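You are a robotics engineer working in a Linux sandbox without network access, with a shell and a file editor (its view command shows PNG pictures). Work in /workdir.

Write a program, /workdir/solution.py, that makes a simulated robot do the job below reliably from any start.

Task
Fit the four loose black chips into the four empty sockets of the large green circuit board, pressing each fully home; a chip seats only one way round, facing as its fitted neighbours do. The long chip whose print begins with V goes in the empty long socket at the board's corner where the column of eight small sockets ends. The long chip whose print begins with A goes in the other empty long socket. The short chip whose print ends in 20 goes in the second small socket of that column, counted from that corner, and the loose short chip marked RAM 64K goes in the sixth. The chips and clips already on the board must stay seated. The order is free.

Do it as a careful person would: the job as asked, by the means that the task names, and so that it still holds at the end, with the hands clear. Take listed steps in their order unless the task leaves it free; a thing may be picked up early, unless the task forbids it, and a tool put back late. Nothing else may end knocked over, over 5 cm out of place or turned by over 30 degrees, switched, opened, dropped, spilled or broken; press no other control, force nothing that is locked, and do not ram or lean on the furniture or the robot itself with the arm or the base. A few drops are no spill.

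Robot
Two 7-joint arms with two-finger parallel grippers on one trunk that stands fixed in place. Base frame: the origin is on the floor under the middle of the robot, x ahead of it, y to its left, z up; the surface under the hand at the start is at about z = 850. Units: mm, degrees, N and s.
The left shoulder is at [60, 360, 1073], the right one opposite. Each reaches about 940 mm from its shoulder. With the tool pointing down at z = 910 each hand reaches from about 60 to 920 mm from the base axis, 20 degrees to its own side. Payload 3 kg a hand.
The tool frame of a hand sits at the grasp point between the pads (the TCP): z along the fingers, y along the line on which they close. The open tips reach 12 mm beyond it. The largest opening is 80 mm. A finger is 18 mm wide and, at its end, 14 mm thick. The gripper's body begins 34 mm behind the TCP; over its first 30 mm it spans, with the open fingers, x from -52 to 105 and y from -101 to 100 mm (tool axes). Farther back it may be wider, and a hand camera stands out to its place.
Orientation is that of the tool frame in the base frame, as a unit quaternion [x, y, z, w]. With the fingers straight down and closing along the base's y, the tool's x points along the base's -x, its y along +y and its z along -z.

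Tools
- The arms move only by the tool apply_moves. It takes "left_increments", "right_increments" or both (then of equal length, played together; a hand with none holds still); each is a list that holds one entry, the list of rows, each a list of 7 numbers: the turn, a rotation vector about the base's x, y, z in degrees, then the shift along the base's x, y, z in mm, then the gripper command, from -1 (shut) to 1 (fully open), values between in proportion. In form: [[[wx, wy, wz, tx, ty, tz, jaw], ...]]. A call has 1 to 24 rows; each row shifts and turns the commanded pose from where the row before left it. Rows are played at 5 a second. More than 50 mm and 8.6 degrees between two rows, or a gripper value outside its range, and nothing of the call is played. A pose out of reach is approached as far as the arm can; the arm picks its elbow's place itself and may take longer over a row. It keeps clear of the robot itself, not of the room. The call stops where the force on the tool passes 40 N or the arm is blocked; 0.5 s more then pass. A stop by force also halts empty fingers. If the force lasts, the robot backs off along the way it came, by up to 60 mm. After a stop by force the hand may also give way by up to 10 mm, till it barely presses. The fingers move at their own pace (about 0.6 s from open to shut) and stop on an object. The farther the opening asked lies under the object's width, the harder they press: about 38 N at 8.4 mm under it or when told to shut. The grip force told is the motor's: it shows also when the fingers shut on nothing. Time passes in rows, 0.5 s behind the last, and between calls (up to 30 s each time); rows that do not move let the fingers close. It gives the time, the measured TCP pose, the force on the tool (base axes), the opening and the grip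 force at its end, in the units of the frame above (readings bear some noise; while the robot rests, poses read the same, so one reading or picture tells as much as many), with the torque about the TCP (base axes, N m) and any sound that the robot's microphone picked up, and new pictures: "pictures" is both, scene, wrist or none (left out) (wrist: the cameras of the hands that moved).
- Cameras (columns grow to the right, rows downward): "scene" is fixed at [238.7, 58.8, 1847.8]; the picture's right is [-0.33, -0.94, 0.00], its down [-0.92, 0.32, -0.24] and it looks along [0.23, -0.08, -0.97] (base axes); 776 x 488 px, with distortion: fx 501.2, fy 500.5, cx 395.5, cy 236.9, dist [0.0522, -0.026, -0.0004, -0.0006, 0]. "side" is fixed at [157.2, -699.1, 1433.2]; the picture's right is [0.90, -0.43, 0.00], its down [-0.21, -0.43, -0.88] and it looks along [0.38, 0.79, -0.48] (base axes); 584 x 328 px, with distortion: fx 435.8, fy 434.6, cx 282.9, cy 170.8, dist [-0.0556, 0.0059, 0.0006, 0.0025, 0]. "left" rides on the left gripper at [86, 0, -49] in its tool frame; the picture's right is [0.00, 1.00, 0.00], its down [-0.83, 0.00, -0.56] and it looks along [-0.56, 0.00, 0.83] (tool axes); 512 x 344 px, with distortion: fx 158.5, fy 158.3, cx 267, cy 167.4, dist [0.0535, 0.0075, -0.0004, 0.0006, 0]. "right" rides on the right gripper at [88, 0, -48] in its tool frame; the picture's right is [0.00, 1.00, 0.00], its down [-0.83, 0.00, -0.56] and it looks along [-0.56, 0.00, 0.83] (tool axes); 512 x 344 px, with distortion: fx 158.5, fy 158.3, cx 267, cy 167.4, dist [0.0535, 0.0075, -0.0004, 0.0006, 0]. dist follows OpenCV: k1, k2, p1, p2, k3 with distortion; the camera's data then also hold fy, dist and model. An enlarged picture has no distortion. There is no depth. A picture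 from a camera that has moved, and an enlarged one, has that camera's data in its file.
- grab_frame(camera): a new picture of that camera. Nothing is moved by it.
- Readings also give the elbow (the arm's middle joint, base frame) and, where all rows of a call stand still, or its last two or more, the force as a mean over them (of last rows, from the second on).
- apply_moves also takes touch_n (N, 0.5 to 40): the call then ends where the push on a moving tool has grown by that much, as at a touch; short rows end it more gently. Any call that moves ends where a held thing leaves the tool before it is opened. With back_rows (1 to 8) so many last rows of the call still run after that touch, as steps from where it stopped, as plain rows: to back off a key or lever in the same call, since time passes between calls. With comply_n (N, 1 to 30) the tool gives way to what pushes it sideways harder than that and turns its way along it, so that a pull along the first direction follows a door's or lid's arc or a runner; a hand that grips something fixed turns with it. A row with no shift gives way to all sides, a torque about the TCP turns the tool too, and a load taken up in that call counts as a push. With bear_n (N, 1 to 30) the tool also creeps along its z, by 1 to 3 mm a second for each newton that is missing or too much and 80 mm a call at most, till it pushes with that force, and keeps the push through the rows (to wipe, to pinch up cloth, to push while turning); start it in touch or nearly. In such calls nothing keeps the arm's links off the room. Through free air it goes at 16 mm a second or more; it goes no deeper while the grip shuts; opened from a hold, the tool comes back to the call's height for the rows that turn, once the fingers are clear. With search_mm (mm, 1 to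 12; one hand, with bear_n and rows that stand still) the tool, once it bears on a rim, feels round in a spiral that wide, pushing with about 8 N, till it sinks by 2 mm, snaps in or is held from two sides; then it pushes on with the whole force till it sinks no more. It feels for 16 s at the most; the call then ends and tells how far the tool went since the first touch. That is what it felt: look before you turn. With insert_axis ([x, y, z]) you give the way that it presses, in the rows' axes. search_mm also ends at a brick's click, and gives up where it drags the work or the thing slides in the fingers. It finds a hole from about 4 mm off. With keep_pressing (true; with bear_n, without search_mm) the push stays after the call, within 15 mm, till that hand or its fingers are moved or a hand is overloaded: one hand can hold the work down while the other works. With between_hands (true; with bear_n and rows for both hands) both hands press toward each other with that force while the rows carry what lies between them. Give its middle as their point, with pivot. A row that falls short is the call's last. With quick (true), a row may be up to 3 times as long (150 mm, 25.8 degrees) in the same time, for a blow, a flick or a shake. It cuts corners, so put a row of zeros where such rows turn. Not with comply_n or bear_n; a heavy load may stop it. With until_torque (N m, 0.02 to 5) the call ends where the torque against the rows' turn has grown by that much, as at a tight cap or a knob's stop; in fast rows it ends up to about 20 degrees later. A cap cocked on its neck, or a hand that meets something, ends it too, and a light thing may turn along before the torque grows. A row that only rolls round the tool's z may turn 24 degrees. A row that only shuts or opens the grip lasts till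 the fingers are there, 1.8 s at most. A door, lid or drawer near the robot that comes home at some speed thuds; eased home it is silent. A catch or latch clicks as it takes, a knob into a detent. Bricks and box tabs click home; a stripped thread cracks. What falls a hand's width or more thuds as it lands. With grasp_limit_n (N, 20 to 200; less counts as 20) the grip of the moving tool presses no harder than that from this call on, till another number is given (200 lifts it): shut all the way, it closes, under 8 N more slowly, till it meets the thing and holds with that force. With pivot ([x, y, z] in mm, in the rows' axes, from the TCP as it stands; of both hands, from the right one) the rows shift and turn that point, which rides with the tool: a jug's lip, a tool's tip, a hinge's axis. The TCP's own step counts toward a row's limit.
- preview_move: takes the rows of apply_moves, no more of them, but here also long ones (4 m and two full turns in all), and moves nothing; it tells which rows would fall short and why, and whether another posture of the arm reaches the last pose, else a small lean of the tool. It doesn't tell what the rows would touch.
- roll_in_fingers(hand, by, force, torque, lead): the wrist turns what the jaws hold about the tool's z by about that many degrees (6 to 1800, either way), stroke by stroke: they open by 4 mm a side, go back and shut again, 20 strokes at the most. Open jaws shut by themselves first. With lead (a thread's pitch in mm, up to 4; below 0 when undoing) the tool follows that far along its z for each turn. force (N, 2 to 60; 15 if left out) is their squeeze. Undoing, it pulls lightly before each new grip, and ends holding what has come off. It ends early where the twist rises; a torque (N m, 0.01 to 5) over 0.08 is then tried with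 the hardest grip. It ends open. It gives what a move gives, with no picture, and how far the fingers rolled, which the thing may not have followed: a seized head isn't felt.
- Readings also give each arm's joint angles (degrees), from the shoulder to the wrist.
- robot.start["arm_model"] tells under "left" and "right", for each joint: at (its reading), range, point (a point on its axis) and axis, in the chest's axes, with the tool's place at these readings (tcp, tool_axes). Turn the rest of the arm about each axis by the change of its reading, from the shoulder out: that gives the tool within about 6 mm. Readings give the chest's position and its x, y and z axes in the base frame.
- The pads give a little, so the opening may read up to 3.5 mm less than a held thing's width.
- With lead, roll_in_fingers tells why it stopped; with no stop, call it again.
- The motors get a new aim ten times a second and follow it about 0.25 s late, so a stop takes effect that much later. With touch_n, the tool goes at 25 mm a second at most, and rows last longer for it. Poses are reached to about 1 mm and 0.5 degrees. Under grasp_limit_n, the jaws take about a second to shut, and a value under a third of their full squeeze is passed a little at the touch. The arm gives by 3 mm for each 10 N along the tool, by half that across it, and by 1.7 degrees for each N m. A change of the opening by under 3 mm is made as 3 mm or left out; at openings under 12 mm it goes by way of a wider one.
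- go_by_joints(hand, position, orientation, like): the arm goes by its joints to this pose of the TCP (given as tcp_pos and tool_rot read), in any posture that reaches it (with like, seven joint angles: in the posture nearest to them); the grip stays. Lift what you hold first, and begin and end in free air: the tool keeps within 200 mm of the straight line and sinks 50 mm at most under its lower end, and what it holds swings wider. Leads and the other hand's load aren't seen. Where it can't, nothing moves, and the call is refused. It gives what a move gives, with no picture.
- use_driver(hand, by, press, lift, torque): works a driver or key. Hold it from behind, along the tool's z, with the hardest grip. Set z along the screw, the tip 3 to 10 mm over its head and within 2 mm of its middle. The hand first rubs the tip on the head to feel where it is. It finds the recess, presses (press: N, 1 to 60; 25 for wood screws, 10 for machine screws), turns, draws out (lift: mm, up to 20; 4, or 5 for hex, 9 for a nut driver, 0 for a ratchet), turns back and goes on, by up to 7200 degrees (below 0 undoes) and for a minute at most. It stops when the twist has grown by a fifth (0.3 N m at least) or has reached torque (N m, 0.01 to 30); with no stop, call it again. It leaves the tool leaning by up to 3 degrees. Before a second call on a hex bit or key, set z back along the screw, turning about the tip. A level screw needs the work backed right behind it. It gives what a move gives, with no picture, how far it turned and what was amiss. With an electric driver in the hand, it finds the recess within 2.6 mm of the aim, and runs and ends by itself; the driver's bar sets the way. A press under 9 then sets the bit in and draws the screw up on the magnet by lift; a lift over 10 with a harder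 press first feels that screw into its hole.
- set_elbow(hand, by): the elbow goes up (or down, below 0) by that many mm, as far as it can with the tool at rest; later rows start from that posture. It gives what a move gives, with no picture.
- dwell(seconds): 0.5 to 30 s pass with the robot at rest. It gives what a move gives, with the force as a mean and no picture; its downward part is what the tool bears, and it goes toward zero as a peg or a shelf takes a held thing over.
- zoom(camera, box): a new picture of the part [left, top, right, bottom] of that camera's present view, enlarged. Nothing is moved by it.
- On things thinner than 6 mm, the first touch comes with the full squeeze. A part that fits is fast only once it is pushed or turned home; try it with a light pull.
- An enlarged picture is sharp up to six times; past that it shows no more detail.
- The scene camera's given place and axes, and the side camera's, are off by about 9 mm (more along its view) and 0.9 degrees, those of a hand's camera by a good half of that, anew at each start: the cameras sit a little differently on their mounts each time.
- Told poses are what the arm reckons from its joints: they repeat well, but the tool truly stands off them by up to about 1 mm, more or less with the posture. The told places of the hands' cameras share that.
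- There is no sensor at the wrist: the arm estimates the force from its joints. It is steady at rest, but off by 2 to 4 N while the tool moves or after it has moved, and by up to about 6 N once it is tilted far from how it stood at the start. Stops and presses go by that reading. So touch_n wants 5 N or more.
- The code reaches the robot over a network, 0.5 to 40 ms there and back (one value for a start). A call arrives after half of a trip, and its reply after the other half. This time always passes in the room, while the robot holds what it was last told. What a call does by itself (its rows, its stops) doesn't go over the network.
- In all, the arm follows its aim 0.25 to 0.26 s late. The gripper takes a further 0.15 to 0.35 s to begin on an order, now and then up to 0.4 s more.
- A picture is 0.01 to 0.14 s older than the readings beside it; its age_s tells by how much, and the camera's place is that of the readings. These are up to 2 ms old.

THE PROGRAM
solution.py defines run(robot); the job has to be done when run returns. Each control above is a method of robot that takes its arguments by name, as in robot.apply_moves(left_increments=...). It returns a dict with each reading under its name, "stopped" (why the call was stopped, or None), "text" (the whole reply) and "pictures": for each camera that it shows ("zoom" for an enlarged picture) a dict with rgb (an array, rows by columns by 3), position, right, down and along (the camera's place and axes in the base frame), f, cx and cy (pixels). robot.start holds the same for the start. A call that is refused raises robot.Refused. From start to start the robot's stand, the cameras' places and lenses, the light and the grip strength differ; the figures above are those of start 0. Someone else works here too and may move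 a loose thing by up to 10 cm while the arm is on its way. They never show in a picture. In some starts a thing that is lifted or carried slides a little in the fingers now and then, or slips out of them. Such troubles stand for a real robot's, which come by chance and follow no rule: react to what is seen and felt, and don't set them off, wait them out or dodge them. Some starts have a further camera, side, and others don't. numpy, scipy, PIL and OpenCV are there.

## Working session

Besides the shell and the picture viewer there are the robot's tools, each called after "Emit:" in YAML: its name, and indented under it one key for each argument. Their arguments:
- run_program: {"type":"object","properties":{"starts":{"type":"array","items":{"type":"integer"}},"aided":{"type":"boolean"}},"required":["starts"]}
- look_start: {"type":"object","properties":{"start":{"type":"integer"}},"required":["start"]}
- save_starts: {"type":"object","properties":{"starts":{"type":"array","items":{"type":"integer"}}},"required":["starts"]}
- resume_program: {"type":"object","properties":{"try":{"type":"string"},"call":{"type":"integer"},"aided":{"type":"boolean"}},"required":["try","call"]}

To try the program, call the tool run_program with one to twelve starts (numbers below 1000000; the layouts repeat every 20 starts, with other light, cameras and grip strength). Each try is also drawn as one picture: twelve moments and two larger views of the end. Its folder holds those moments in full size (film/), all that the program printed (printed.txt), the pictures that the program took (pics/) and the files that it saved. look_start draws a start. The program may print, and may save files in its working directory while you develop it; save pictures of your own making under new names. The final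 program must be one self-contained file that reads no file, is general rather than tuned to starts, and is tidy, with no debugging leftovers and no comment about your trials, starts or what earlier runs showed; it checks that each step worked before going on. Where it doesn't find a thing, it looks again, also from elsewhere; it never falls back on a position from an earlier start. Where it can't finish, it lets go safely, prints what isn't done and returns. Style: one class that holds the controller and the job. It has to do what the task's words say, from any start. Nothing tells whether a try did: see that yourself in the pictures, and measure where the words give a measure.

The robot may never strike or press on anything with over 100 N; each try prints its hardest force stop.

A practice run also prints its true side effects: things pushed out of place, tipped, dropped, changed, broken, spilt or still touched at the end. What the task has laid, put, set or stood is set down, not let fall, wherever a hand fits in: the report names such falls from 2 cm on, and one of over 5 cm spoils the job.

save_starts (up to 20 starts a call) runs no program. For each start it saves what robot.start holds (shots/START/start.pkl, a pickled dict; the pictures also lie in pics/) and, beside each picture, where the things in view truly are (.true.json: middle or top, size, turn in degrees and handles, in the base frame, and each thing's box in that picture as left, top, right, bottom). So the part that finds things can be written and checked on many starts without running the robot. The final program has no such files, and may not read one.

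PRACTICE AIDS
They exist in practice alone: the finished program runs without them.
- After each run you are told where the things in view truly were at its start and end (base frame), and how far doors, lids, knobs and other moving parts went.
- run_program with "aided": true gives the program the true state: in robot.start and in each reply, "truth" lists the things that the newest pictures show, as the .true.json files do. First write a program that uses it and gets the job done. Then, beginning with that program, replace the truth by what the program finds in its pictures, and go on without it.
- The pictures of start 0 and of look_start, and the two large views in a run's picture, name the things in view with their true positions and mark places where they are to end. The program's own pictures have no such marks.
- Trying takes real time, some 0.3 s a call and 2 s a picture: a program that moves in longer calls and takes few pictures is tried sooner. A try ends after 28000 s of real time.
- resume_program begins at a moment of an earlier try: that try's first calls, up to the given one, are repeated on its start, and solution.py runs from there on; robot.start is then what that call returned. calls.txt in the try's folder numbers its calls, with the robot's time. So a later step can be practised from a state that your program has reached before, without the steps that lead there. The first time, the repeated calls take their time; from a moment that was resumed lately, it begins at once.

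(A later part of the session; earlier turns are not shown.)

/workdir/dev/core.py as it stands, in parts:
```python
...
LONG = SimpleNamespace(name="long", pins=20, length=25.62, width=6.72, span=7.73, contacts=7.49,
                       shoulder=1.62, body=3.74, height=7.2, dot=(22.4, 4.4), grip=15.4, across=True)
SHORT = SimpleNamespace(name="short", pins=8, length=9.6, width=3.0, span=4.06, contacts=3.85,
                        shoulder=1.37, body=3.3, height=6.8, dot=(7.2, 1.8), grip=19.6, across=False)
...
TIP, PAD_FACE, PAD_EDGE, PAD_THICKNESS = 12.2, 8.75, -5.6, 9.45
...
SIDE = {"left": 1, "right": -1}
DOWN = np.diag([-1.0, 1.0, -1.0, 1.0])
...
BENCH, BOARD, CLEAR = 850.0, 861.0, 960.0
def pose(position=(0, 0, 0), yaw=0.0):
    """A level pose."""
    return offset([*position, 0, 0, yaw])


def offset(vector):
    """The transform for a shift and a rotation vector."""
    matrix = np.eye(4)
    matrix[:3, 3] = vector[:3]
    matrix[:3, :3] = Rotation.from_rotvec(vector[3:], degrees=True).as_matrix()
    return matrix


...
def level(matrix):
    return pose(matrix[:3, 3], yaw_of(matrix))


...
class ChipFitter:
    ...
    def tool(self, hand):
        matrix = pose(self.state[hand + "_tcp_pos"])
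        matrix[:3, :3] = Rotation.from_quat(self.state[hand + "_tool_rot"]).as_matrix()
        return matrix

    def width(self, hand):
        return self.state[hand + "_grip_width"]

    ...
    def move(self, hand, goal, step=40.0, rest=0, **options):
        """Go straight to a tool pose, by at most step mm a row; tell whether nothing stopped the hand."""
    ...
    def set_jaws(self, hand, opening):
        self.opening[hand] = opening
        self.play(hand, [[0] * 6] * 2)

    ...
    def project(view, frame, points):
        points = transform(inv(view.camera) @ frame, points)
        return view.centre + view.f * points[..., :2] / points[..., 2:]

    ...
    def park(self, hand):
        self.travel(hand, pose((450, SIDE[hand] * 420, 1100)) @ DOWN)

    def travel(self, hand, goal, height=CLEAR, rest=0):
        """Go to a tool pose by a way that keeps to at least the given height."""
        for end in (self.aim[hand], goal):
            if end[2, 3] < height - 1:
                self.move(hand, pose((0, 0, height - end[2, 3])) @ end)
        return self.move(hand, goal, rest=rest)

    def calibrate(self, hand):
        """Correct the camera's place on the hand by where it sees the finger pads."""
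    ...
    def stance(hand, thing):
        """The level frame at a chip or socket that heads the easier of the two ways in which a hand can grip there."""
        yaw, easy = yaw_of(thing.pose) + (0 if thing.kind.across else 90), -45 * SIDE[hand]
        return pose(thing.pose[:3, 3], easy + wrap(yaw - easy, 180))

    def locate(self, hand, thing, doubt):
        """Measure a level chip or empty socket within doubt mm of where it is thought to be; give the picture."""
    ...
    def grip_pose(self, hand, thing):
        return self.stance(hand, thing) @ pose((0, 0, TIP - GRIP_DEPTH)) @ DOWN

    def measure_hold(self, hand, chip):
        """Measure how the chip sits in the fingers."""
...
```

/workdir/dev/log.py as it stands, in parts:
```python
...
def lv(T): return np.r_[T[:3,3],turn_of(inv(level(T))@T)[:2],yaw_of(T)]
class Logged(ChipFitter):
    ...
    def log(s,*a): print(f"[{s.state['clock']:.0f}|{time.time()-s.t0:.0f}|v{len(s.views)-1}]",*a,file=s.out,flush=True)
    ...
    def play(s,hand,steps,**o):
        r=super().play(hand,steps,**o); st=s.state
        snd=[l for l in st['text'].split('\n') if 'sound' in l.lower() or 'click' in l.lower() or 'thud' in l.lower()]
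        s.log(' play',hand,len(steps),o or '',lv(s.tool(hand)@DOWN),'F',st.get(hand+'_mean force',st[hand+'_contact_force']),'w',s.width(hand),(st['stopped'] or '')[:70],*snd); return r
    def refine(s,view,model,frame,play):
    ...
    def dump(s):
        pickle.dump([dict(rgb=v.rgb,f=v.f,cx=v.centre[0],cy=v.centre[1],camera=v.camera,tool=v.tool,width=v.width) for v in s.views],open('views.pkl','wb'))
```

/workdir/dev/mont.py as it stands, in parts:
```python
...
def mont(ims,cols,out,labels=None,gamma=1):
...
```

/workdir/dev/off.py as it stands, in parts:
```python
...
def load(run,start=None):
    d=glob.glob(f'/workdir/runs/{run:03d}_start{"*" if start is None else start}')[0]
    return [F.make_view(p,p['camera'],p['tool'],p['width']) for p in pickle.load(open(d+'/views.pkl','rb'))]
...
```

```bash
cd /workdir && grep -E "TOUCH|TRUTH|HOLD|PUSH|PRESS|touch_n|bear_n|refine (64|160)" runs/008_start0/log.txt | sed -E 's/ +/ /g; s/the force on the tool changed by as much.*asked/TOUCHED/' | cut -c1-230; grep -A14 PUSH runs/008_start0/log.txt | head -30 | cut -c1-200
```

```text
[8|11|v2] refine 64 [667.13 85.81 861.13 -0.09 0.03 90.05] q1.00
[12|15|v3] refine 160 [470.63 149.68 857.29 -0.38 0.04 89.93] q0.88
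[13|17|v4] refine 160 [470.62 149.54 857.3 -0.7 -0.09 90.1 ] q0.78
[14|20|v5] refine 160 [470.59 149.45 857.26 -0.52 -0.12 90.27] q0.81
[17|25|v6] refine 160 [470.35 150.2 877.88 -0.29 0.14 89.76] q0.95
[17|25|v6] HOLD [ 0.34 0. -7.72 -0.25 -0.03 89.87]
[20|29|v7] refine 64 [667.02 85.92 861.15 -0.29 0.05 89.95] q1.00
[24|35|v7] play left 12 {'touch_n': 6} [666.5 87.9 877.1 0. -0.11 -0.11] F [1.2, -1.9, 0.8] w 18.5 stopped in row 11 (left hand): the force on the tool changed by as muc
[24|35|v7] TOUCH (1.6, 0) [ 1.98 0.17 8.23 -0.29 0.14 -0.19]
[24|37|v8] TRUTH spare memory chip [666.0, 88.0, 865.0] -90.0 0 [862.0, 869.0]
[29|44|v8] play left 12 {'touch_n': 6} [665. 86. 877.2 0.23 0.34 -0.11] F [1.8, 0.0, -1.1] w 18.5 stopped in row 8 (left hand): the force on the tool changed by as much
[29|44|v8] TOUCH (0, 1.6) [ 0.11 1.73 8.33 0.17 -0.09 -0.19]
[29|45|v9] TRUTH spare memory chip [665.0, 86.0, 865.0] -90.0 0 [862.0, 869.0]
[34|54|v9] play left 12 {'touch_n': 6} [666.9 86.7 873.3 0. 0.34 0.34] F [0.6, -0.1, 4.1] w 18.5 
[34|54|v9] TOUCH (1.0, 0) [ 0.78 -0.17 4.43 0.17 0.14 0.27]
[34|56|v10] TRUTH spare memory chip [667.0, 87.0, 861.0] -90.0 0 [858.0, 865.0]
[38|64|v10] play left 12 {'touch_n': 6} [665.6 86.1 877.1 0.23 0.34 0.34] F [0.4, 0.0, -0.4] w 18.5 stopped in row 8 (left hand): the force on the tool changed by as much
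[38|64|v10] TOUCH (0, 1.0) [ 0.21 1.13 8.23 0.17 -0.09 0.27]
[38|65|v11] TRUTH spare memory chip [665.0, 86.0, 865.0] -90.0 1 [862.0, 869.0]
[43|73|v11] play left 12 {'touch_n': 6} [667.2 85.3 877.3 0.23 0.34 0.34] F [1.6, 0.0, -0.4] w 18.5 stopped in row 9 (left hand): the force on the tool changed by as much
[43|73|v11] TOUCH (-0.6, 0) [-0.59 -0.47 8.43 0.17 -0.09 0.27]
[43|75|v12] TRUTH spare memory chip [667.0, 86.0, 865.0] -90.0 0 [862.0, 869.0]
[47|81|v12] play left 12 {'touch_n': 6} [667.4 85.8 877.4 0. -0.11 -0.11] F [1.1, -1.2, -0.4] w 18.5 stopped in row 9 (left hand): the force on the tool changed by as much
[47|81|v12] TOUCH (0, -0.6) [-0.12 -0.73 8.53 -0.29 0.14 -0.19]
[47|82|v13] TRUTH spare memory chip [667.0, 86.0, 865.0] -90.0 0 [862.0, 869.0]
[52|87|v13] play left 12 {'touch_n': 6} [666.5 86.1 877.2 0.11 0.46 -0.11] F [1.2, -1.1, -1.9] w 18.5 stopped in row 8 (left hand): the force on the tool changed by as much
[52|87|v13] TOUCH (0, 0) [ 0.19 0.24 8.33 0.28 0.03 -0.19]
[52|89|v14] TRUTH spare memory chip [666.0, 86.0, 865.0] -90.0 0 [862.0, 869.0]
[53|91|v14] play left 10 {'bear_n': 28} [666.9 86.1 873.4 0.11 0.34 0. ] F [-2.45, 1.25, 9.77] w 18.5 stopped in row 4 (left hand): the force on the tool passed its limit a
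[53|91|v14] PUSH [ 0.19 -0.17 4.53 0.17 0.03 -0.08] clock: 53.0
[53|93|v14] TRUTH spare memory chip [667.0, 86.0, 861.0] -90.0 0 [858.0, 865.0]
[56|100|v14] TRUTH spare memory chip [667.0, 85.0, 861.0] -90.0 0 [857.0, 864.0]
[61|106|v14] play left 16 {'touch_n': 6} [666.6 86.5 877.2 -0.11 -0.11 0. ] F [-0.5, 0.0, 0.2] w 0.0 stopped in row 16 (left hand): the force on the tool changed by as muc
[63|114|v14] play left 10 {'bear_n': 28} [668.1 84.7 876.8 -0.34 -0.69 0. ] F [-6.57, 3.02, 24.25] w 0.0 
[63|114|v14] PRESS clock: 63.4
[66|121|v14] TRUTH spare memory chip [667.0, 84.0, 861.0] -90.0 0 [858.0, 864.0]
[66|121|v15] refine 160 [667.2 86.26 865.97 -2.08 6.37 86.06] q0.65
[71|127|v16] refine 160 [622.13 48.53 861.37 0.06 -0.12 89.95] q1.00
[80|141|v20] HOLD [ 1.78 0.02 -6.8 -1.18 1.05 179.89]
[83|146|v21] refine 160 [622.64 48.45 861.1 -0.12 -0.07 89.98] q0.59
[87|152|v21] play left 12 {'touch_n': 6} [620.3 52.9 877.3 0.89 1.38 -89.99] F [2.0, -0.7, -1.7] w 14.0 stopped in row 6 (left hand): the force on the tool changed by as much
[87|152|v21] TOUCH (1.6, 0) [ 2.75 1.71 9.08 -0.22 -0.63 -0.04]
[87|154|v22] TRUTH video chip [620.0, 52.0, 866.0] -90.0 1 [862.0, 871.0]
[92|163|v22] play left 12 {'touch_n': 6} [621.1 49.8 872. 0.65 0.32 -89.84] F [3.6, -1.1, -0.1] w 14.0 
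[92|163|v22] TOUCH (0, 1.6) [-0.47 0.93 3.82 0.02 0.43 0.11]
[92|165|v23] TRUTH video chip [621.0, 49.0, 861.0] -90.0 0 [857.0, 865.0]
[97|183|v23] play left 12 {'touch_n': 6} [621.7 51.1 871.9 0.57 0.41 -90. ] F [1.8, 1.0, 0.9] w 14.0 
[97|183|v23] TOUCH (1.0, 0) [ 0.84 0.35 3.71 0.1 0.34 -0.05]
[97|185|v24] TRUTH video chip [622.0, 50.0, 861.0] -90.0 0 [857.0, 865.0]
[102|201|v24] play left 12 {'touch_n': 6} [621.2 50.5 872. 0.81 0.32 -89.92] F [2.0, -0.8, 0.9] w 14.0 
[102|201|v24] TOUCH (0, 1.0) [ 0.23 0.82 3.82 -0.14 0.43 0.03]
[102|202|v25] TRUTH video chip [621.0, 50.0, 861.0] -90.0 0 [857.0, 865.0]
[107|220|v25] play left 12 {'touch_n': 6} [621.8 49.7 871.9 0.81 0.32 -89.84] F [0.8, -1.4, -0.8] w 14.0 
[107|220|v25] TOUCH (-0.6, 0) [-0.57 0.21 3.72 -0.14 0.43 0.11]
[107|222|v26] TRUTH video chip [622.0, 49.0, 861.0] -90.0 0 [857.0, 865.0]
[112|237|v26] play left 12 {'touch_n': 6} [622.5 50.3 872.1 0.73 0.41 -90. ] F [-0.3, -0.9, 1.1] w 14.0 
[112|237|v26] TOUCH (0, -0.6) [ 0.04 -0.47 3.91 -0.06 0.34 -0.05]
[112|239|v27] TRUTH video chip [622.0, 49.0, 861.0] -90.0 0 [857.0, 865.0]
[118|254|v27] play left 12 {'touch_n': 6} [622. 50.5 872. 0.81 0.32 -89.84] F [0.6, 1.1, 0.0] w 14.0 
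[118|254|v27] TOUCH (0, 0) [ 0.23 0.02 3.82 -0.14 0.43 0.11]
[118|256|v28] TRUTH video chip [622.0, 50.0, 861.0] -90.0 0 [857.0, 865.0]
[120|263|v28] play left 10 {'bear_n': 28} [622.8 50. 871.7 0.97 0.49 -90. ] F [-8.46, 5.2, 24.56] w 14.0 
[120|263|v28] PUSH [-0.25 -0.8 3.51 -0.3 0.26 -0.05] clock: 120.2
[120|264|v28] TRUTH video chip [623.0, 49.0, 861.0] -90.0 0 [857.0, 865.0]
[124|273|v28] TRUTH video chip [622.0, 49.0, 861.0] -90.0 0 [858.0, 865.0]
[126|280|v28] play left 1 {'touch_n': 6} [620.6 50.9 875.8 -0.24 -0.08 -90. ] F [0.2, -0.4, 2.0] w 14.0 
[128|287|v28] play left 10 {'bear_n': 28} [621. 50.3 874.2 0.16 -0.16 -89.84] F [-7.67, 3.31, 24.44] w 14.0 
[128|287|v28] PRESS clock: 128.3
[131|301|v28] TRUTH video chip [620.0, 14.0, 894.0] -90.0 6 [889.0, 900.0]
[53|91|v14] PUSH [ 0.19 -0.17  4.53  0.17  0.03 -0.08] clock: 53.0
left_tcp_pos: [666.9, 86.1, 873.4]
left_tool_rot: [0.0, 1.0, 0.001, -0.003]
left_contact_force: [0.9, 0.4, 0.2]
left_mean force: [-2.45, 1.25, 9.77]
left_torque: [0.06, 0.08, 0.14]
left_grip_width: 18.5
left_grasp_force: 38.2
left_joint angles: [15.3, 34.6, 10.1, 99.8, -7.8, 46.6, 29.0]
left_elbow: [293.7, 281.1, 1286.9]
right_tcp_pos: [450.5, -420.0, 1100.1]
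right_tool_rot: [0.0, 1.0, 0.0, 0.0]
right_contact_force: [-0.1, 1.9, -2.1]
right_mean force: [0.32, 1.92, -1.18]
right_torque: [-0.01, 0.06, 0.04]
--
[120|263|v28] PUSH [-0.25 -0.8   3.51 -0.3   0.26 -0.05] clock: 120.2
left_tcp_pos: [622.8, 50.0, 871.7]
left_tool_rot: [0.707, 0.707, 0.009, 0.003]
left_contact_force: [-8.9, 5.2, 27.1]
left_mean force: [-8.46, 5.2, 24.56]
left_torque: [0.2, 0.28, 0.1]
left_grip_width: 14.0
left_grasp_force: 38.0
left_joint angles: [8.2, 32.9, 22.5, 106.1, -18.7, 44.0, -49.2]
left_elbow: [289.0, 295.0, 1297.1]
right_tcp_pos: [449.4, -420.3, 1100.4]
right_tool_rot: [0.0, 1.0, 0.0, 0.001]
right_contact_force: [-0.4, 2.0, -0.1]
right_mean force: [-0.41, 2.02, -0.13]
```

```bash
cd /workdir && grep -E "play" runs/008_start0/log.txt | sed -E 's/ +/ /g; s/the force on the tool changed by as much.*asked/TOUCHED/' | cut -c1-200 | awk -F'[[|]' '($2>=52 && $2<=66)||$2>=118'; grep -iE "stopped|click|sound|hear" runs/008_start0/log.txt | grep -v play | cut -c1-400; sed -n '/PRESS/,/play/p' runs/008_start0/log.txt | tail -8 | cut -c1-300; tail -12 runs/008_start0/calls.txt | cut -c1-330
```

```text
[52|87|v13] play left 12 {'touch_n': 6} [666.5 86.1 877.2 0.11 0.46 -0.11] F [1.2, -1.1, -1.9] w 18.5 stopped in row 8 (left hand): the force on the tool changed by as much
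[53|91|v14] play left 10 {'bear_n': 28} [666.9 86.1 873.4 0.11 0.34 0. ] F [-2.45, 1.25, 9.77] w 18.5 stopped in row 4 (left hand): the force on the tool passed its limit a
[54|97|v14] play left 2 [667.1 86.6 873.3 0. 0.23 0. ] F [0.97, 0.9, 0.82] w 23.1 
[56|99|v14] play left 4 [666.4 86. 889.9 -0.11 -0.11 0. ] F [1.0, -1.2, -0.4] w 23.4 
[57|102|v14] play left 2 [666.5 86. 889.9 -0.11 -0.11 0. ] F [0.98, -1.04, -0.37] w 0.0 
[61|106|v14] play left 16 {'touch_n': 6} [666.6 86.5 877.2 -0.11 -0.11 0. ] F [-0.5, 0.0, 0.2] w 0.0 stopped in row 16 (left hand): the force on the tool changed by as muc
[63|114|v14] play left 10 {'bear_n': 28} [668.1 84.7 876.8 -0.34 -0.69 0. ] F [-6.57, 3.02, 24.25] w 0.0 
[64|118|v14] play left 2 [665.6 86.8 877.1 0. 0.23 0. ] F [2.8, -3.0, 2.0] w 0.0 
[66|120|v14] play left 4 [699.4 86.7 904.2 0.11 0.57 0. ] F [0.93, -1.85, -1.69] w 0.0 
[118|254|v27] play left 12 {'touch_n': 6} [622. 50.5 872. 0.81 0.32 -89.84] F [0.6, 1.1, 0.0] w 14.0 
[120|263|v28] play left 10 {'bear_n': 28} [622.8 50. 871.7 0.97 0.49 -90. ] F [-8.46, 5.2, 24.56] w 14.0 
[122|269|v28] play left 2 [624. 50.1 871.8 0.81 0.49 -90.16] F [1.83, -1.5, -0.85] w 19.0 
[124|273|v28] play left 4 [620.6 51. 875.7 -0.24 -0.08 -90.16] F [2.0, -0.9, 0.1] w 19.2 
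[125|278|v28] play left 2 [620.6 50.9 875.9 -0.24 -0.08 -90. ] F [1.32, -1.02, 0.14] w 14.0 
[126|280|v28] play left 1 {'touch_n': 6} [620.6 50.9 875.8 -0.24 -0.08 -90. ] F [0.2, -0.4, 2.0] w 14.0 
[128|287|v28] play left 10 {'bear_n': 28} [621. 50.3 874.2 0.16 -0.16 -89.84] F [-7.67, 3.31, 24.44] w 14.0 
[129|291|v28] play left 3 [620.5 51.6 874.8 -0.24 0.08 -89.84] F [0.5, -3.5, -1.1] w 14.0 
[131|300|v28] play left 4 [620.5 16.7 907.9 -0.24 0.24 -89.84] F [2.03, 0.33, -5.01] w 14.0 
stopped in row 4 (left hand): the force on the tool passed its limit at 40 N (the readings are from after the stop); the commanded pose is now the measured one
heard: snap, pop
right_grasp_force: 0.0
right_joint angles: [5.4, -29.0, -12.7, 142.6, -6.7, 66.0, -3.0]
right_elbow: [-20.9, -386.0, 1388.0]
left joints allow a turn about the tool's z of: [180.0, -210.0]
chest position: [-0.6, 0.0, 1073.0]
chest axes: [[1.0, 0.0, 0.0007], [0.0, 1.0, 0.0], [-0.0007, 0.0, 1.0]]
stops so far: 1, the hardest at 40 N
[129|291|v28]  play left 3  [620.5   51.6  874.8   -0.24   0.08 -89.84] F [0.5, -3.5, -1.1] w 14.0 
120 120.2 s apply_moves
121 120.2 s grab_frame
122 122.4 s apply_moves
123 123.7 s apply_moves
124 123.8 s grab_frame
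125 125.1 s apply_moves
126 125.8 s apply_moves
127 128.3 s apply_moves
128 129.4 s apply_moves
129 130.9 s apply_moves
130 130.9 s grab_frame
131 130.9 s zoom
```

```bash
cd /workdir
sed -i "s/if 'sound' in l.lower() or 'click' in l.lower() or 'thud' in l.lower()\]/if 'heard' in l.lower()]+[repr(st[k]) for k in st if 'heard' in k]/; s/(st\['stopped'\] or '')\[:70\]/(st['stopped'] or '').replace('the force on the tool','F').split('): ')[-1][:40]/" dev/log.py
cat > dev/x3.py <<'E'
def run(robot):
    s=Logged(robot)
    T={t['name']:t for t in robot.start['truth']}
    off=np.array(T['circuit board']['centre'])-[693,-66,865]
    def tr(h,n):
        for t in robot.grab_frame(camera=h)['truth']:
            if t['name']==n: s.log('TRUTH',n,t['centre'],t['yaw'],t['tilt'],t['foot_top_z'])
    try:
        for h in SIDE: s.park(h); s.calibrate(h)
        for h,n,k,c,p,d,low in(('left','spare memory chip',SHORT,(470,150),(666,86),(.3,.5),-4),('left','U11 memory chip',SHORT,(400,110),(718,86),(-.8,-.8),1.5),('left','video chip',LONG,(450,50),(621,51),(0,0),-8),('right','sound chip',LONG,(450,-50),(655,-143),(.7,-.7),1)):
            if h=='right': s.park('left')
            so=SimpleNamespace(kind=k,pose=pose(off+[*p,861],90),empty=True); st=s.stance(h,so)
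            s.opening[h]=k.grip+14
            s.travel(h,st@pose((35,0,45))@DOWN,rest=2); s.locate(h,so,7); st=s.stance(h,so)
            ch=SimpleNamespace(kind=k,pose=pose(off+[*c,850+k.height],90),empty=False)
            s.travel(h,s.stance(h,ch)@pose((45,0,45))@DOWN,rest=2); s.locate(h,ch,5)
            s.move(h,pose((0,0,15))@s.grip_pose(h,ch),rest=2)
            s.move(h,s.grip_pose(h,ch),step=5,rest=2); s.locate(h,ch,1)
            ch.hold=inv(s.tool(h))@ch.pose; ch.hold[1,3]=0
            s.set_jaws(h,0); s.move(h,pose((0,0,20))@s.aim[h],step=8,rest=1); s.measure_hold(h,ch); s.log('HOLD',lv(DOWN@ch.hold))
            s.move(h,pose((0,0,15))@s.aim[h]); s.move(h,st@pose((0,0,40))@DOWN,rest=2)
            if s.width(h)<5: continue
            g=level(so.pose)@pose((*d,k.height))@inv(ch.hold)
            s.move(h,pose((0,0,8))@g,step=10,rest=2)
            s.move(h,pose((0,0,low))@g,step=1,touch_n=6)
            s.log('TOUCH',d,lv(inv(level(so.pose))@s.tool(h)@ch.hold)); tr(h,n)
            if low==-8:
                s.move(h,pose((0,0,-20))@s.aim[h],step=1,touch_n=28); s.log('PUSH',lv(inv(level(so.pose))@s.tool(h)@ch.hold))
            s.set_jaws(h,k.grip+4); s.move(h,pose((0,0,20))@s.aim[h],step=8)
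            s.opening[h]=0; s.move(h,st@pose((45,0,45))@DOWN,rest=2); tr(h,n)
            ch.pose=so.pose@pose((0,0,4.1)); s.locate(h,ch,5); s.log('REST',lv(inv(level(so.pose))@ch.pose))
            g=st@offset([0,0,0,0,7,0])@pose((-PAD_FACE,0,TIP))@DOWN if k is SHORT else st@pose((0,0,TIP))@DOWN
            s.move(h,pose((0,0,12))@g); s.move(h,g,step=1,touch_n=6); s.log('FEEL',s.tool(h)[2,3]-g[2,3])
            s.move(h,pose((0,0,-20))@s.aim[h],step=1,touch_n=28); s.log('PRESS',s.tool(h)[2,3]-g[2,3])
            s.move(h,pose((0,0,20))@s.aim[h],step=8); s.move(h,st@pose((45,0,45))@DOWN,rest=2); tr(h,n)
            ch.pose=so.pose@pose((0,0,4.1)); s.locate(h,ch,5); s.log('END',lv(inv(level(so.pose))@ch.pose))
    finally: s.dump()
E
cat dev/core.py dev/log.py dev/x3.py > solution.py; python -c "import solution"
```

```text
(no output)
```

Emit:
run_program:
  starts: [0]
  aided: true

```text
start 0: the program ran to its end; ended at 158 s after 133 calls; force stops 0; side effects: none; picture: runs/009_start0/film.png
truly, at the start (base frame, mm): circuit board middle [693.0, -66.0, 865.0], turned -90.0 degrees; sound chip middle [450.0, -50.0, 854.0], turned -90.0 degrees; processor chip middle [622.0, -76.0, 861.0], turned -90.0 degrees; display chip middle [622.0, -13.0, 861.0], turned -90.0 degrees; test key middle [592.0, 280.0, 878.0], slid to -0.0 (shut 0.0, open 2.0); video chip middle [450.0, 50.0, 854.0], turned -90.0 degrees; spare memory chip middle [470.0, 150.0, 853.0], turned -90.0 degrees; red crocodile clip middle [712.0, -8.0, 886.0], turned -90.0 degrees; memory chip tester middle [618.0, 310.0, 872.0], turned -90.0 degrees; block battery middle [670.0, 319.0, 888.0], turned -90.0 degrees; red banana plug middle [566.0, -395.0, 855.0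], turned 63.0 degrees; U11 memory chip middle [400.0, 110.0, 853.0], turned -90.0 degrees; silicone work mat middle [738.0, -62.0, 852.0], turned -91.0 degrees; red test probe middle [534.0, -416.0, 856.0], turned -90.0 degrees; U16 memory chip middle [654.0, 86.0, 861.0], turned -90.0 degrees; black banana plug middle [638.0, -395.0, 855.0], turned 82.0 degrees
truly, at the end (base frame, mm): circuit board middle [694.0, -66.0, 865.0], turned -90.0 degrees; processor chip middle [622.0, -77.0, 861.0], turned -90.0 degrees; sound chip middle [655.0, -144.0, 861.0], turned -90.0 degrees; display chip middle [622.0, -13.0, 861.0], turned -90.0 degrees; red crocodile clip middle [712.0, -8.0, 886.0], turned -90.0 degrees; silicone work mat middle [738.0, -62.0, 852.0], turned -91.0 degrees; black crocodile clip middle [798.0, -66.0, 864.0], turned -90.0 degrees; video chip middle [622.0, 50.0, 861.0], turned -90.0 degrees; U16 memory chip middle [654.0, 86.0, 861.0], turned -90.0 degrees; spare memory chip middle [667.0, 86.0, 861.0], turned -90.0 degrees; U14 memory chip middle [680.0, 86.0, 861.0], turned -90.0 degrees; U13 memory chip middle [693.0, 86.0, 861.0], turned -90.0 degrees; U12 memory chip middle [706.0, 86.0, 861.0], turned -90.0 degrees; colour trimmer middle [633.0, 94.0, 860.0], turned to 40.0 degrees (shut 0.0, open 240.0); U11 memory chip middle [719.0, 86.0, 861.0], turned -90.0 degrees; U10 memory chip middle [733.0, 85.0, 861.0], turned -90.0 degrees
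truly, parts that move: test key slides from 0 (shut) to 2 (open) mm: -0 at the start, -0 to -0 on the way, -0 at the end; tester socket lever turns from 0 (shut) to 85 (open) degrees: 0 at the start, 0 to 0 on the way, 0 at the end; eraser start key slides from 0 (shut) to 2 (open) mm: -0 at the start, -0 to -0 on the way, -0 at the end; eraser timer dial turns from 0 (shut) to 270 (open) degrees: 0 at the start, 0 to 0 on the way, 0 at the end; board power switch turns from 0 (shut) to 22 (open) degrees: -0 at the start, -0 to -0 on the way, -0 at the end; colour trimmer turns from 0 (shut) to 240 (open) degrees: 40 at the start, 40 to 40 on the way, 40 at the end
```

```bash
cd /workdir && grep -E "TOUCH|TRUTH|HOLD|PUSH|PRESS|FEEL|REST|END|touch_n|heard" runs/009_start0/log.txt | sed -E 's/ +/ /g' | cut -c1-200;  grep -B1 -E "REST|END" runs/009_start0/log.txt | grep -o "q[01].*" | xargs
```

```text
[21|29|v7] HOLD [ 0.9 -0.03 -7.83 0.16 -0.47 88.92]
[28|41|v7] play left 13 {'touch_n': 6} [665.8 86.6 877. -0.69 -0.22 0.8 ] F [0.6, -0.1, 0.4] w 18.5 F changed by as much as was asked; the c
[28|41|v7] TOUCH (0.3, 0.5) [ 0.44 0.33 8.04 -0.07 0.22 0.01]
[28|43|v7] TRUTH spare memory chip [666.0, 87.0, 865.0] -90.0 0 [862.0, 868.0]
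[32|48|v7] TRUTH spare memory chip [666.0, 87.0, 861.0] -90.0 0 [857.0, 864.0]
[32|49|v8] REST [-4.33 1.5 3.83 -0.25 0.21 -0.04]
[37|54|v8] play left 13 {'touch_n': 6} [660.1 85.9 878.2 0.44 6.88 -0.32] F [-0.1, -0.5, -1.2] w 0.0 F changed by as much as was asked; the c heard: snap 'snap'
[37|54|v8] FEEL 3.8875694127135603
[40|63|v8] play left 21 {'touch_n': 28} [659.9 85.8 878.2 0.45 6.77 -0.2 ] F [-1.1, 0.6, 2.4] w 0.0 F changed by as much as was asked; the c
[40|63|v8] PRESS 3.8875694127135603
[43|68|v8] TRUTH spare memory chip [667.0, 86.0, 861.0] -90.0 0 [858.0, 864.0]
[43|68|v9] END [ 0.01 0.01 4.1 -0.1 0.1 0. ]
[58|90|v13] HOLD [ 0.76 -0.01 -6.15 -0.63 0.01 89.86]
[64|102|v13] play left 7 {'touch_n': 6} [719.4 85.3 875. -0.23 0.8 -0.35] F [1.0, -1.2, -0.4] w 18.5 
[64|102|v13] TOUCH (-0.8, -0.8) [-0.48 -0.57 7.92 0.18 0.24 -0.15]
[64|103|v13] TRUTH U11 memory chip [720.0, 86.0, 865.0] -90.0 0 [861.0, 868.0]
[68|110|v13] TRUTH U11 memory chip [720.0, 86.0, 861.0] -90.0 0 [857.0, 864.0]
[68|111|v14] REST [ 2.35 -0.18 3.88 0.21 -0.1 -0.21]
[72|117|v14] play left 13 {'touch_n': 6} [711.4 87.5 878.2 -0.36 7.34 -0.25] F [0.8, 0.2, -0.4] w 0.0 F changed by as much as was asked; the c heard: snap 'snap'
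[72|117|v14] FEEL 4.107544723940464
[76|126|v14] play left 21 {'touch_n': 28} [713.7 87. 878.3 -0.35 6.88 -0.14] F [1.8, -0.5, 1.4] w 0.0 F changed by as much as was asked; the c
[76|126|v14] PRESS 4.207544723940373
[78|130|v14] TRUTH U11 memory chip [720.0, 86.0, 861.0] -90.0 0 [858.0, 864.0]
[78|131|v15] END [ 2.65 -0.38 4.1 -0.23 0.08 -0.35]
[93|146|v19] HOLD [ -0.15 -0.09 -6.53 0.29 0.4 179.17]
[101|156|v19] play left 17 {'touch_n': 6} [621.8 50. 872.2 0.32 0.49 -89.92] F [4.5, -2.6, -2.6] w 14.0 F changed by as much as was asked; the c heard: snap 'snap'
[101|156|v19] TOUCH (0, 0) [-0.22 0.87 4.62 -0.03 -0.09 -0.31]
[101|158|v19] TRUTH video chip [622.0, 51.0, 861.0] -90.0 0 [858.0, 865.0]
[105|163|v19] play left 21 {'touch_n': 28} [621.9 49.8 872.1 0.57 0.57 -90. ] F [1.9, -1.4, -2.0] w 14.0 F changed by as much as was asked; the c
[105|163|v19] PUSH [-0.41 0.75 4.52 -0.27 -0.18 -0.39]
[109|168|v19] TRUTH video chip [621.0, 50.0, 861.0] -90.0 0 [858.0, 865.0]
[109|168|v20] REST [-0.02 1. 4.39 0.22 0.36 -0.06]
[113|172|v20] play left 13 {'touch_n': 6} [621.3 50.8 877.9 -0.33 0.32 -90.49] F [1.8, -1.9, -1.2] w 0.0 F changed by as much as was asked; the c
[113|172|v20] FEEL 4.649815880554797
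[116|178|v20] play left 21 {'touch_n': 28} [621.6 50.7 877.8 -0. 0.16 -90.49] F [0.6, -0.7, 0.9] w 0.0 F changed by as much as was asked; the c
[116|178|v20] PRESS 4.549815880554775
[119|183|v20] TRUTH video chip [622.0, 50.0, 861.0] -90.0 0 [858.0, 865.0]
[119|184|v21] END [-0.51 0.55 4.63 0.02 0.46 -0.03]
[138|208|v25] HOLD [ 0.98 -0.05 -8.67 -0.1 -0.16 0.11]
[145|217|v25] play right 8 {'touch_n': 6} [ 656.3 -143.8 877.4 0.24 -0.08 90. ] F [1.1, 2.2, -2.2] w 14.0 
[145|217|v25] TOUCH (0.7, -0.7) [ 0.63 -0.75 7.53 0.14 -0.24 -0.02]
[145|218|v25] TRUTH sound chip [656.0, -144.0, 865.0] -90.0 0 [861.0, 869.0]
[148|223|v25] TRUTH sound chip [656.0, -144.0, 861.0] -90.0 0 [857.0, 864.0]
[148|224|v26] REST [-0.04 -0.78 4.4 -0.27 0.3 -0.09]
[153|229|v26] play right 13 {'touch_n': 6} [ 655.4 -143.4 877.2 0.24 -0.08 90. ] F [-0.3, 1.0, -1.0] w 0.0 F changed by as much as was asked; the c
[153|229|v26] FEEL 3.797804531966449
[156|238|v26] play right 21 {'touch_n': 28} [ 656.1 -143.7 877.5 -0.08 -0.08 89.84] F [1.5, 0.4, 1.8] w 0.0 F changed by as much as was asked; the c heard: snap 'snap'
[156|238|v26] PRESS 4.097804531966403
[158|242|v26] TRUTH sound chip [655.0, -144.0, 861.0] -90.0 0 [858.0, 865.0]
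[158|243|v27] END [ 0.03 -0.09 4.81 -0.23 0.42 -0.1 ]
q0.69 q0.21 q0.72 q0.75 q0.94 q0.96 q0.94 q0.97
```

```bash
cd /workdir
cat > /tmp/a.py <<'E'
import sys; sys.path.insert(0,'dev')
from off import *
vs=load(9); I=(3,8,14,20,7,19)
mont([vs[i].rgb for i in I],3,'view/a.png',I,.7)
E
python /tmp/a.py
```

```text
(no output)
```

View /workdir/view/a.png

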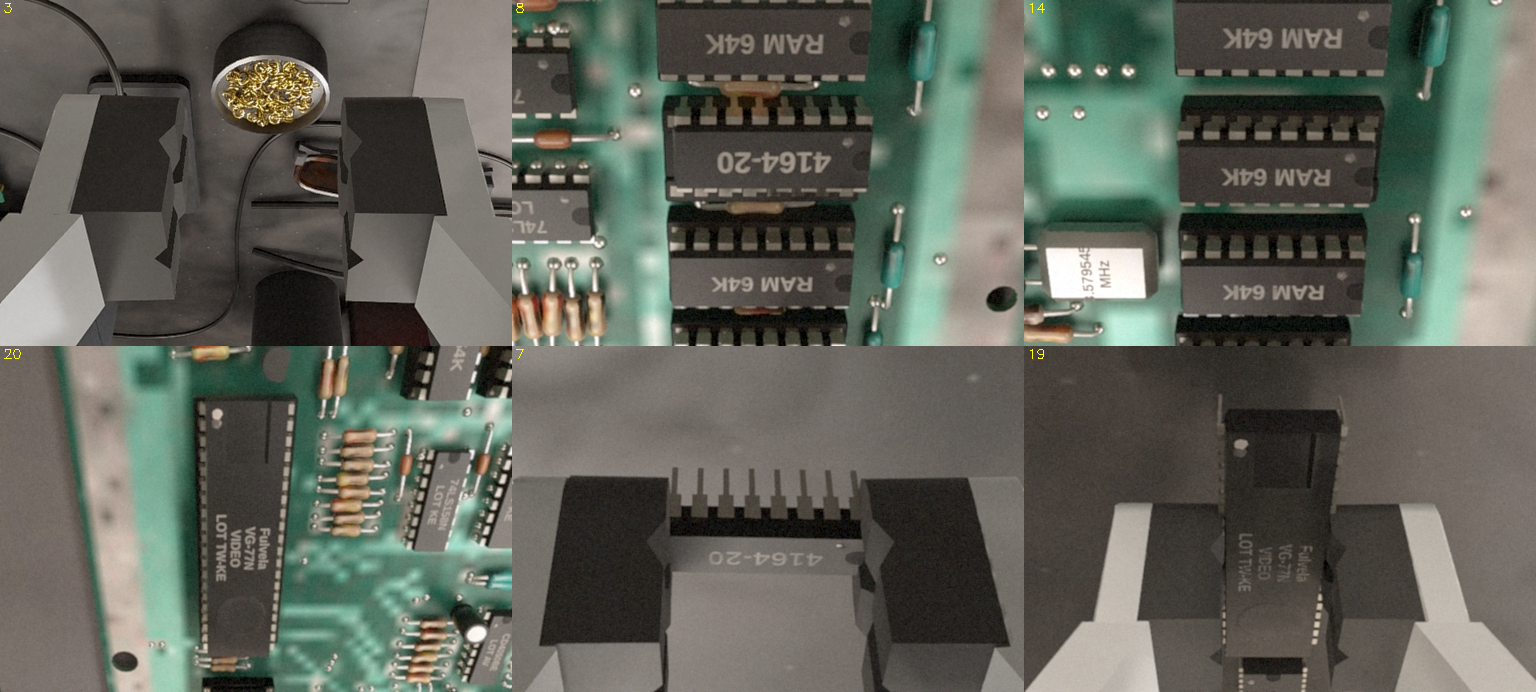

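```bash
cd /workdir && grep -E "\|v(10|11|12|13|16|17|18|19)\]" runs/009_start0/log.txt | sed -E 's/ +/ /g' | cut -c1-110 | grep -vE "touch|TOUCH|TRUTH"
```

```text
[46|74|v10] refine 64 [719.51 85.74 860.92 -0.1 0.06 89.67] q1.00
[47|75|v10] play left 2 [752. 86.8 959. -0.23 0.34 -0.34] F [1.1, -0.4, -1.9] w 34.1 
[50|78|v10] play left 8 [444.6 110.2 958.6 -0.23 0.34 -0.34] F [0.3, -1.2, -2.7] w 34.1 
[51|80|v10] play left 4 [444.5 110.2 901.1 -0.23 0.34 -0.34] F [1.97, -0.81, -1.82] w 34.1 
[51|80|v11] refine 160 [400.48 109.73 857.06 -0.49 0.12 89.63] q0.89
[53|82|v11] play left 4 [400.2 110.4 879.4 -0.23 0.34 -0.34] F [0.25, -2.42, -2.48] w 34.1 
[55|84|v11] play left 6 [399.6 110.3 863.8 -0.23 0.34 -0.34] F [0.76, -1.45, -1.37] w 34.1 
[55|85|v12] refine 160 [400.65 109.49 857.17 -0.44 -0.12 89.97] q0.80
[56|87|v12] play left 2 [399.6 110.3 863.8 -0.23 0.34 -0.34] F [0.28, -1.41, -0.73] w 18.5 
[58|89|v12] play left 4 [399.6 110.8 884.4 -0.23 0.34 -0.34] F [2.0, -0.8, -1.6] w 18.5 
[58|90|v13] refine 160 [400.33 110.76 878.24 -0.28 0.24 89.51] q0.95
[58|90|v13] HOLD [ 0.76 -0.01 -6.15 -0.63 0.01 89.86]
[59|91|v13] play left 1 [399.3 111.2 898.9 -0.23 0.46 -0.34] F [0.4, -1.1, -1.3] w 18.5 
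[61|94|v13] play left 10 [718.9 86.9 899.8 -0.23 0.34 -0.34] F [2.23, -1.82, -2.72] w 18.5 
[62|98|v13] play left 4 [719. 85.5 880.8 -0. 0.8 -0.34] F [2.0, -2.18, -1.61] w 18.5 
[66|106|v13] play left 2 [719.3 85.4 875.2 -0.35 0.8 -0.35] F [1.18, -1.57, -0.7] w 23.4 
[67|108|v13] play left 3 [718.9 85.8 894.7 -0.23 0.8 -0.35] F [0.8, 0.1, -1.7] w 23.4 
[68|110|v13] play left 4 [763.6 86.7 904.8 -0.35 0.46 -0.35] F [1.58, -1.88, -1.63] w 0.0 
[84|136|v16] refine 160 [622.62 50.42 861.05 0.13 -0.06 89.56] q1.00
[85|137|v16] play left 2 [618.3 16.2 958.4 0.08 0.73 -90.4 ] F [1.1, -1.1, -2.8] w 29.1 
[86|138|v16] play left 5 [447.9 4.6 958.7 0.24 0.57 -90.32] F [2.0, -0.5, -2.7] w 29.1 
[88|139|v16] play left 4 [447.6 4.5 901.3 0.08 0.73 -90.4 ] F [1.07, 0.15, -1.53] w 29.1 
[88|139|v17] refine 400 [450.1 49.59 857.84 -0.33 0.13 89.71] q1.00
[89|140|v17] play left 4 [448.1 49.1 879.7 0.16 0.49 -90.49] F [0.53, 0.1, -1.18] w 29.1 
[91|142|v17] play left 6 [448.4 49.6 864.3 0.16 0.49 -90.49] F [2.19, -1.31, -0.06] w 29.1 
[91|143|v18] refine 400 [450.23 49.64 857.78 -0.12 0.13 89.69] q0.97
[92|144|v18] play left 2 [448.4 49.6 864.5 0.16 0.49 -90.49] F [2.33, -1.29, 0.26] w 14.0 
[93|146|v18] play left 4 [447.8 49.5 884.4 0.08 0.57 -90.49] F [2.0, -0.3, -1.3] w 14.0 
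[93|146|v19] refine 400 [447.72 49.72 877.87 0.22 -0.17 88.68] q0.75
[93|146|v19] HOLD [ -0.15 -0.09 -6.53 0.29 0.4 179.17]
[94|148|v19] play left 1 [448.5 49.9 899.2 0.16 0.49 -90.4 ] F [2.0, -0.7, -1.4] w 14.0 
[96|150|v19] play left 7 [620.6 50.4 899.4 0.24 0.57 -90.49] F [2.91, -1.88, -1.56] w 14.0 
[97|152|v19] play left 4 [620.3 50. 881.3 0.24 1.05 -90. ] F [1.99, -0.97, -2.26] w 14.0 
[105|163|v19] PUSH [-0.41 0.75 4.52 -0.27 -0.18 -0.39]
[106|164|v19] play left 2 [620.7 49.9 871.3 0.73 1.05 -89.99] F [1.04, -1.47, -2.05] w 19.0 
[107|165|v19] play left 3 [620.4 49.8 891.7 0.73 1.05 -89.99] F [2.2, -1.6, -1.9] w 19.0 
[109|167|v19] play left 4 [620.2 6. 905.5 -0.33 0.32 -90.49] F [1.25, -2.23, -2.19] w 0.0 
```

```bash
cd /workdir && cat > /tmp/a.py <<'E'
import sys; sys.path.insert(0,'dev')
from off import *; from base import project
v=load(6,0)[-2]
def red(I): I=I.astype(float); return (I[...,0]-np.maximum(I[...,1],I[...,2]))/(I[...,0]+10)
P=[]
for d in glob.glob('runs/00[1-5]_start0'):
    try: D=pickle.load(open(d+'/saved.pkl','rb'))
    except: continue
    P+=[(d[5:8]+n,p) for n,p in D.items() if 'tcp' in p and p['f']<200]
print([(n,p['position'] if 0 else np.round(p['position']).astype(int).tolist()) for n,p in P][:30])
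m=red(v.rgb)>.3
for row in range(400,720,40):
    cols=np.flatnonzero(m[row,450:])+450
    if not len(cols): continue
    c=np.median(cols); ray=v.camera[:3,:3]@[*((c,row)-v.centre)/v.f,1]; zs=np.arange(862,940,1.)
    X=v.camera[:3,3]+ray*((zs-v.camera[2,3])/ray[2])[:,None]
    sc=sum(np.clip(map_coordinates(cv2.GaussianBlur(red(p['rgb']),(0,0),1.5),project(p,X).T[::-1],order=1),0,1) for n,p in P)
    print(row,X[sc.argmax()],round(sc.max(),2),round(np.median(sc),2))
E
python /tmp/a.py
```

```text
[('002w_A', [433, -50, 957]), ('002w_V', [433, 50, 958]), ('002w_U', [384, 111, 957]), ('002w_S', [454, 150, 958]), ('002w_c1', [593, 69, 998]), ('002w_c2', [645, 78, 997]), ('002w_c3', [614, -60, 998]), ('002w_c4', [623, -151, 998]), ('002w_shut', [413, -149, 997]), ('003w0', [449, 50, 948]), ('003w1', [363, 50, 940]), ('003w2', [413, 80, 991]), ('003w3', [430, 19, 949]), ('003w4', [431, 81, 949]), ('003w5', [415, 48, 976]), ('003w6', [413, 33, 966]), ('003f0', [413, 49, 939]), ('003ft', [413, 50, 912]), ('003f1', [413, 49, 939]), ('003g0', [363, 50, 916]), ('003g1', [364, 50, 916]), ('003g2', [363, 49, 949]), ('003g3', [535, 50, 949]), ('003g4', [536, 49, 932]), ('003other', [603, -378, 1005]), ('004wV', [611, 49, 999]), ('004ws2', [657, 86, 1000]), ('004ws6', [708, 86, 998]), ('004wclip', [710, 50, 1016]), ('004wA', [648, -141, 996])]
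400 [797.18  84.76 880.  ] 6.14 1.4
440 [789.43  76.65 873.  ] 5.73 1.85
480 [774.03  61.52 882.  ] 5.12 2.21
520 [759.11  47.14 891.  ] 4.6 1.43
560 [746.69  34.14 898.  ] 4.44 1.51
600 [733.92  21.71 905.  ] 4.04 1.49
640 [724.33   9.87 912.  ] 4.35 3.03
680 [723.72   5.47 884.  ] 4.73 3.3
```

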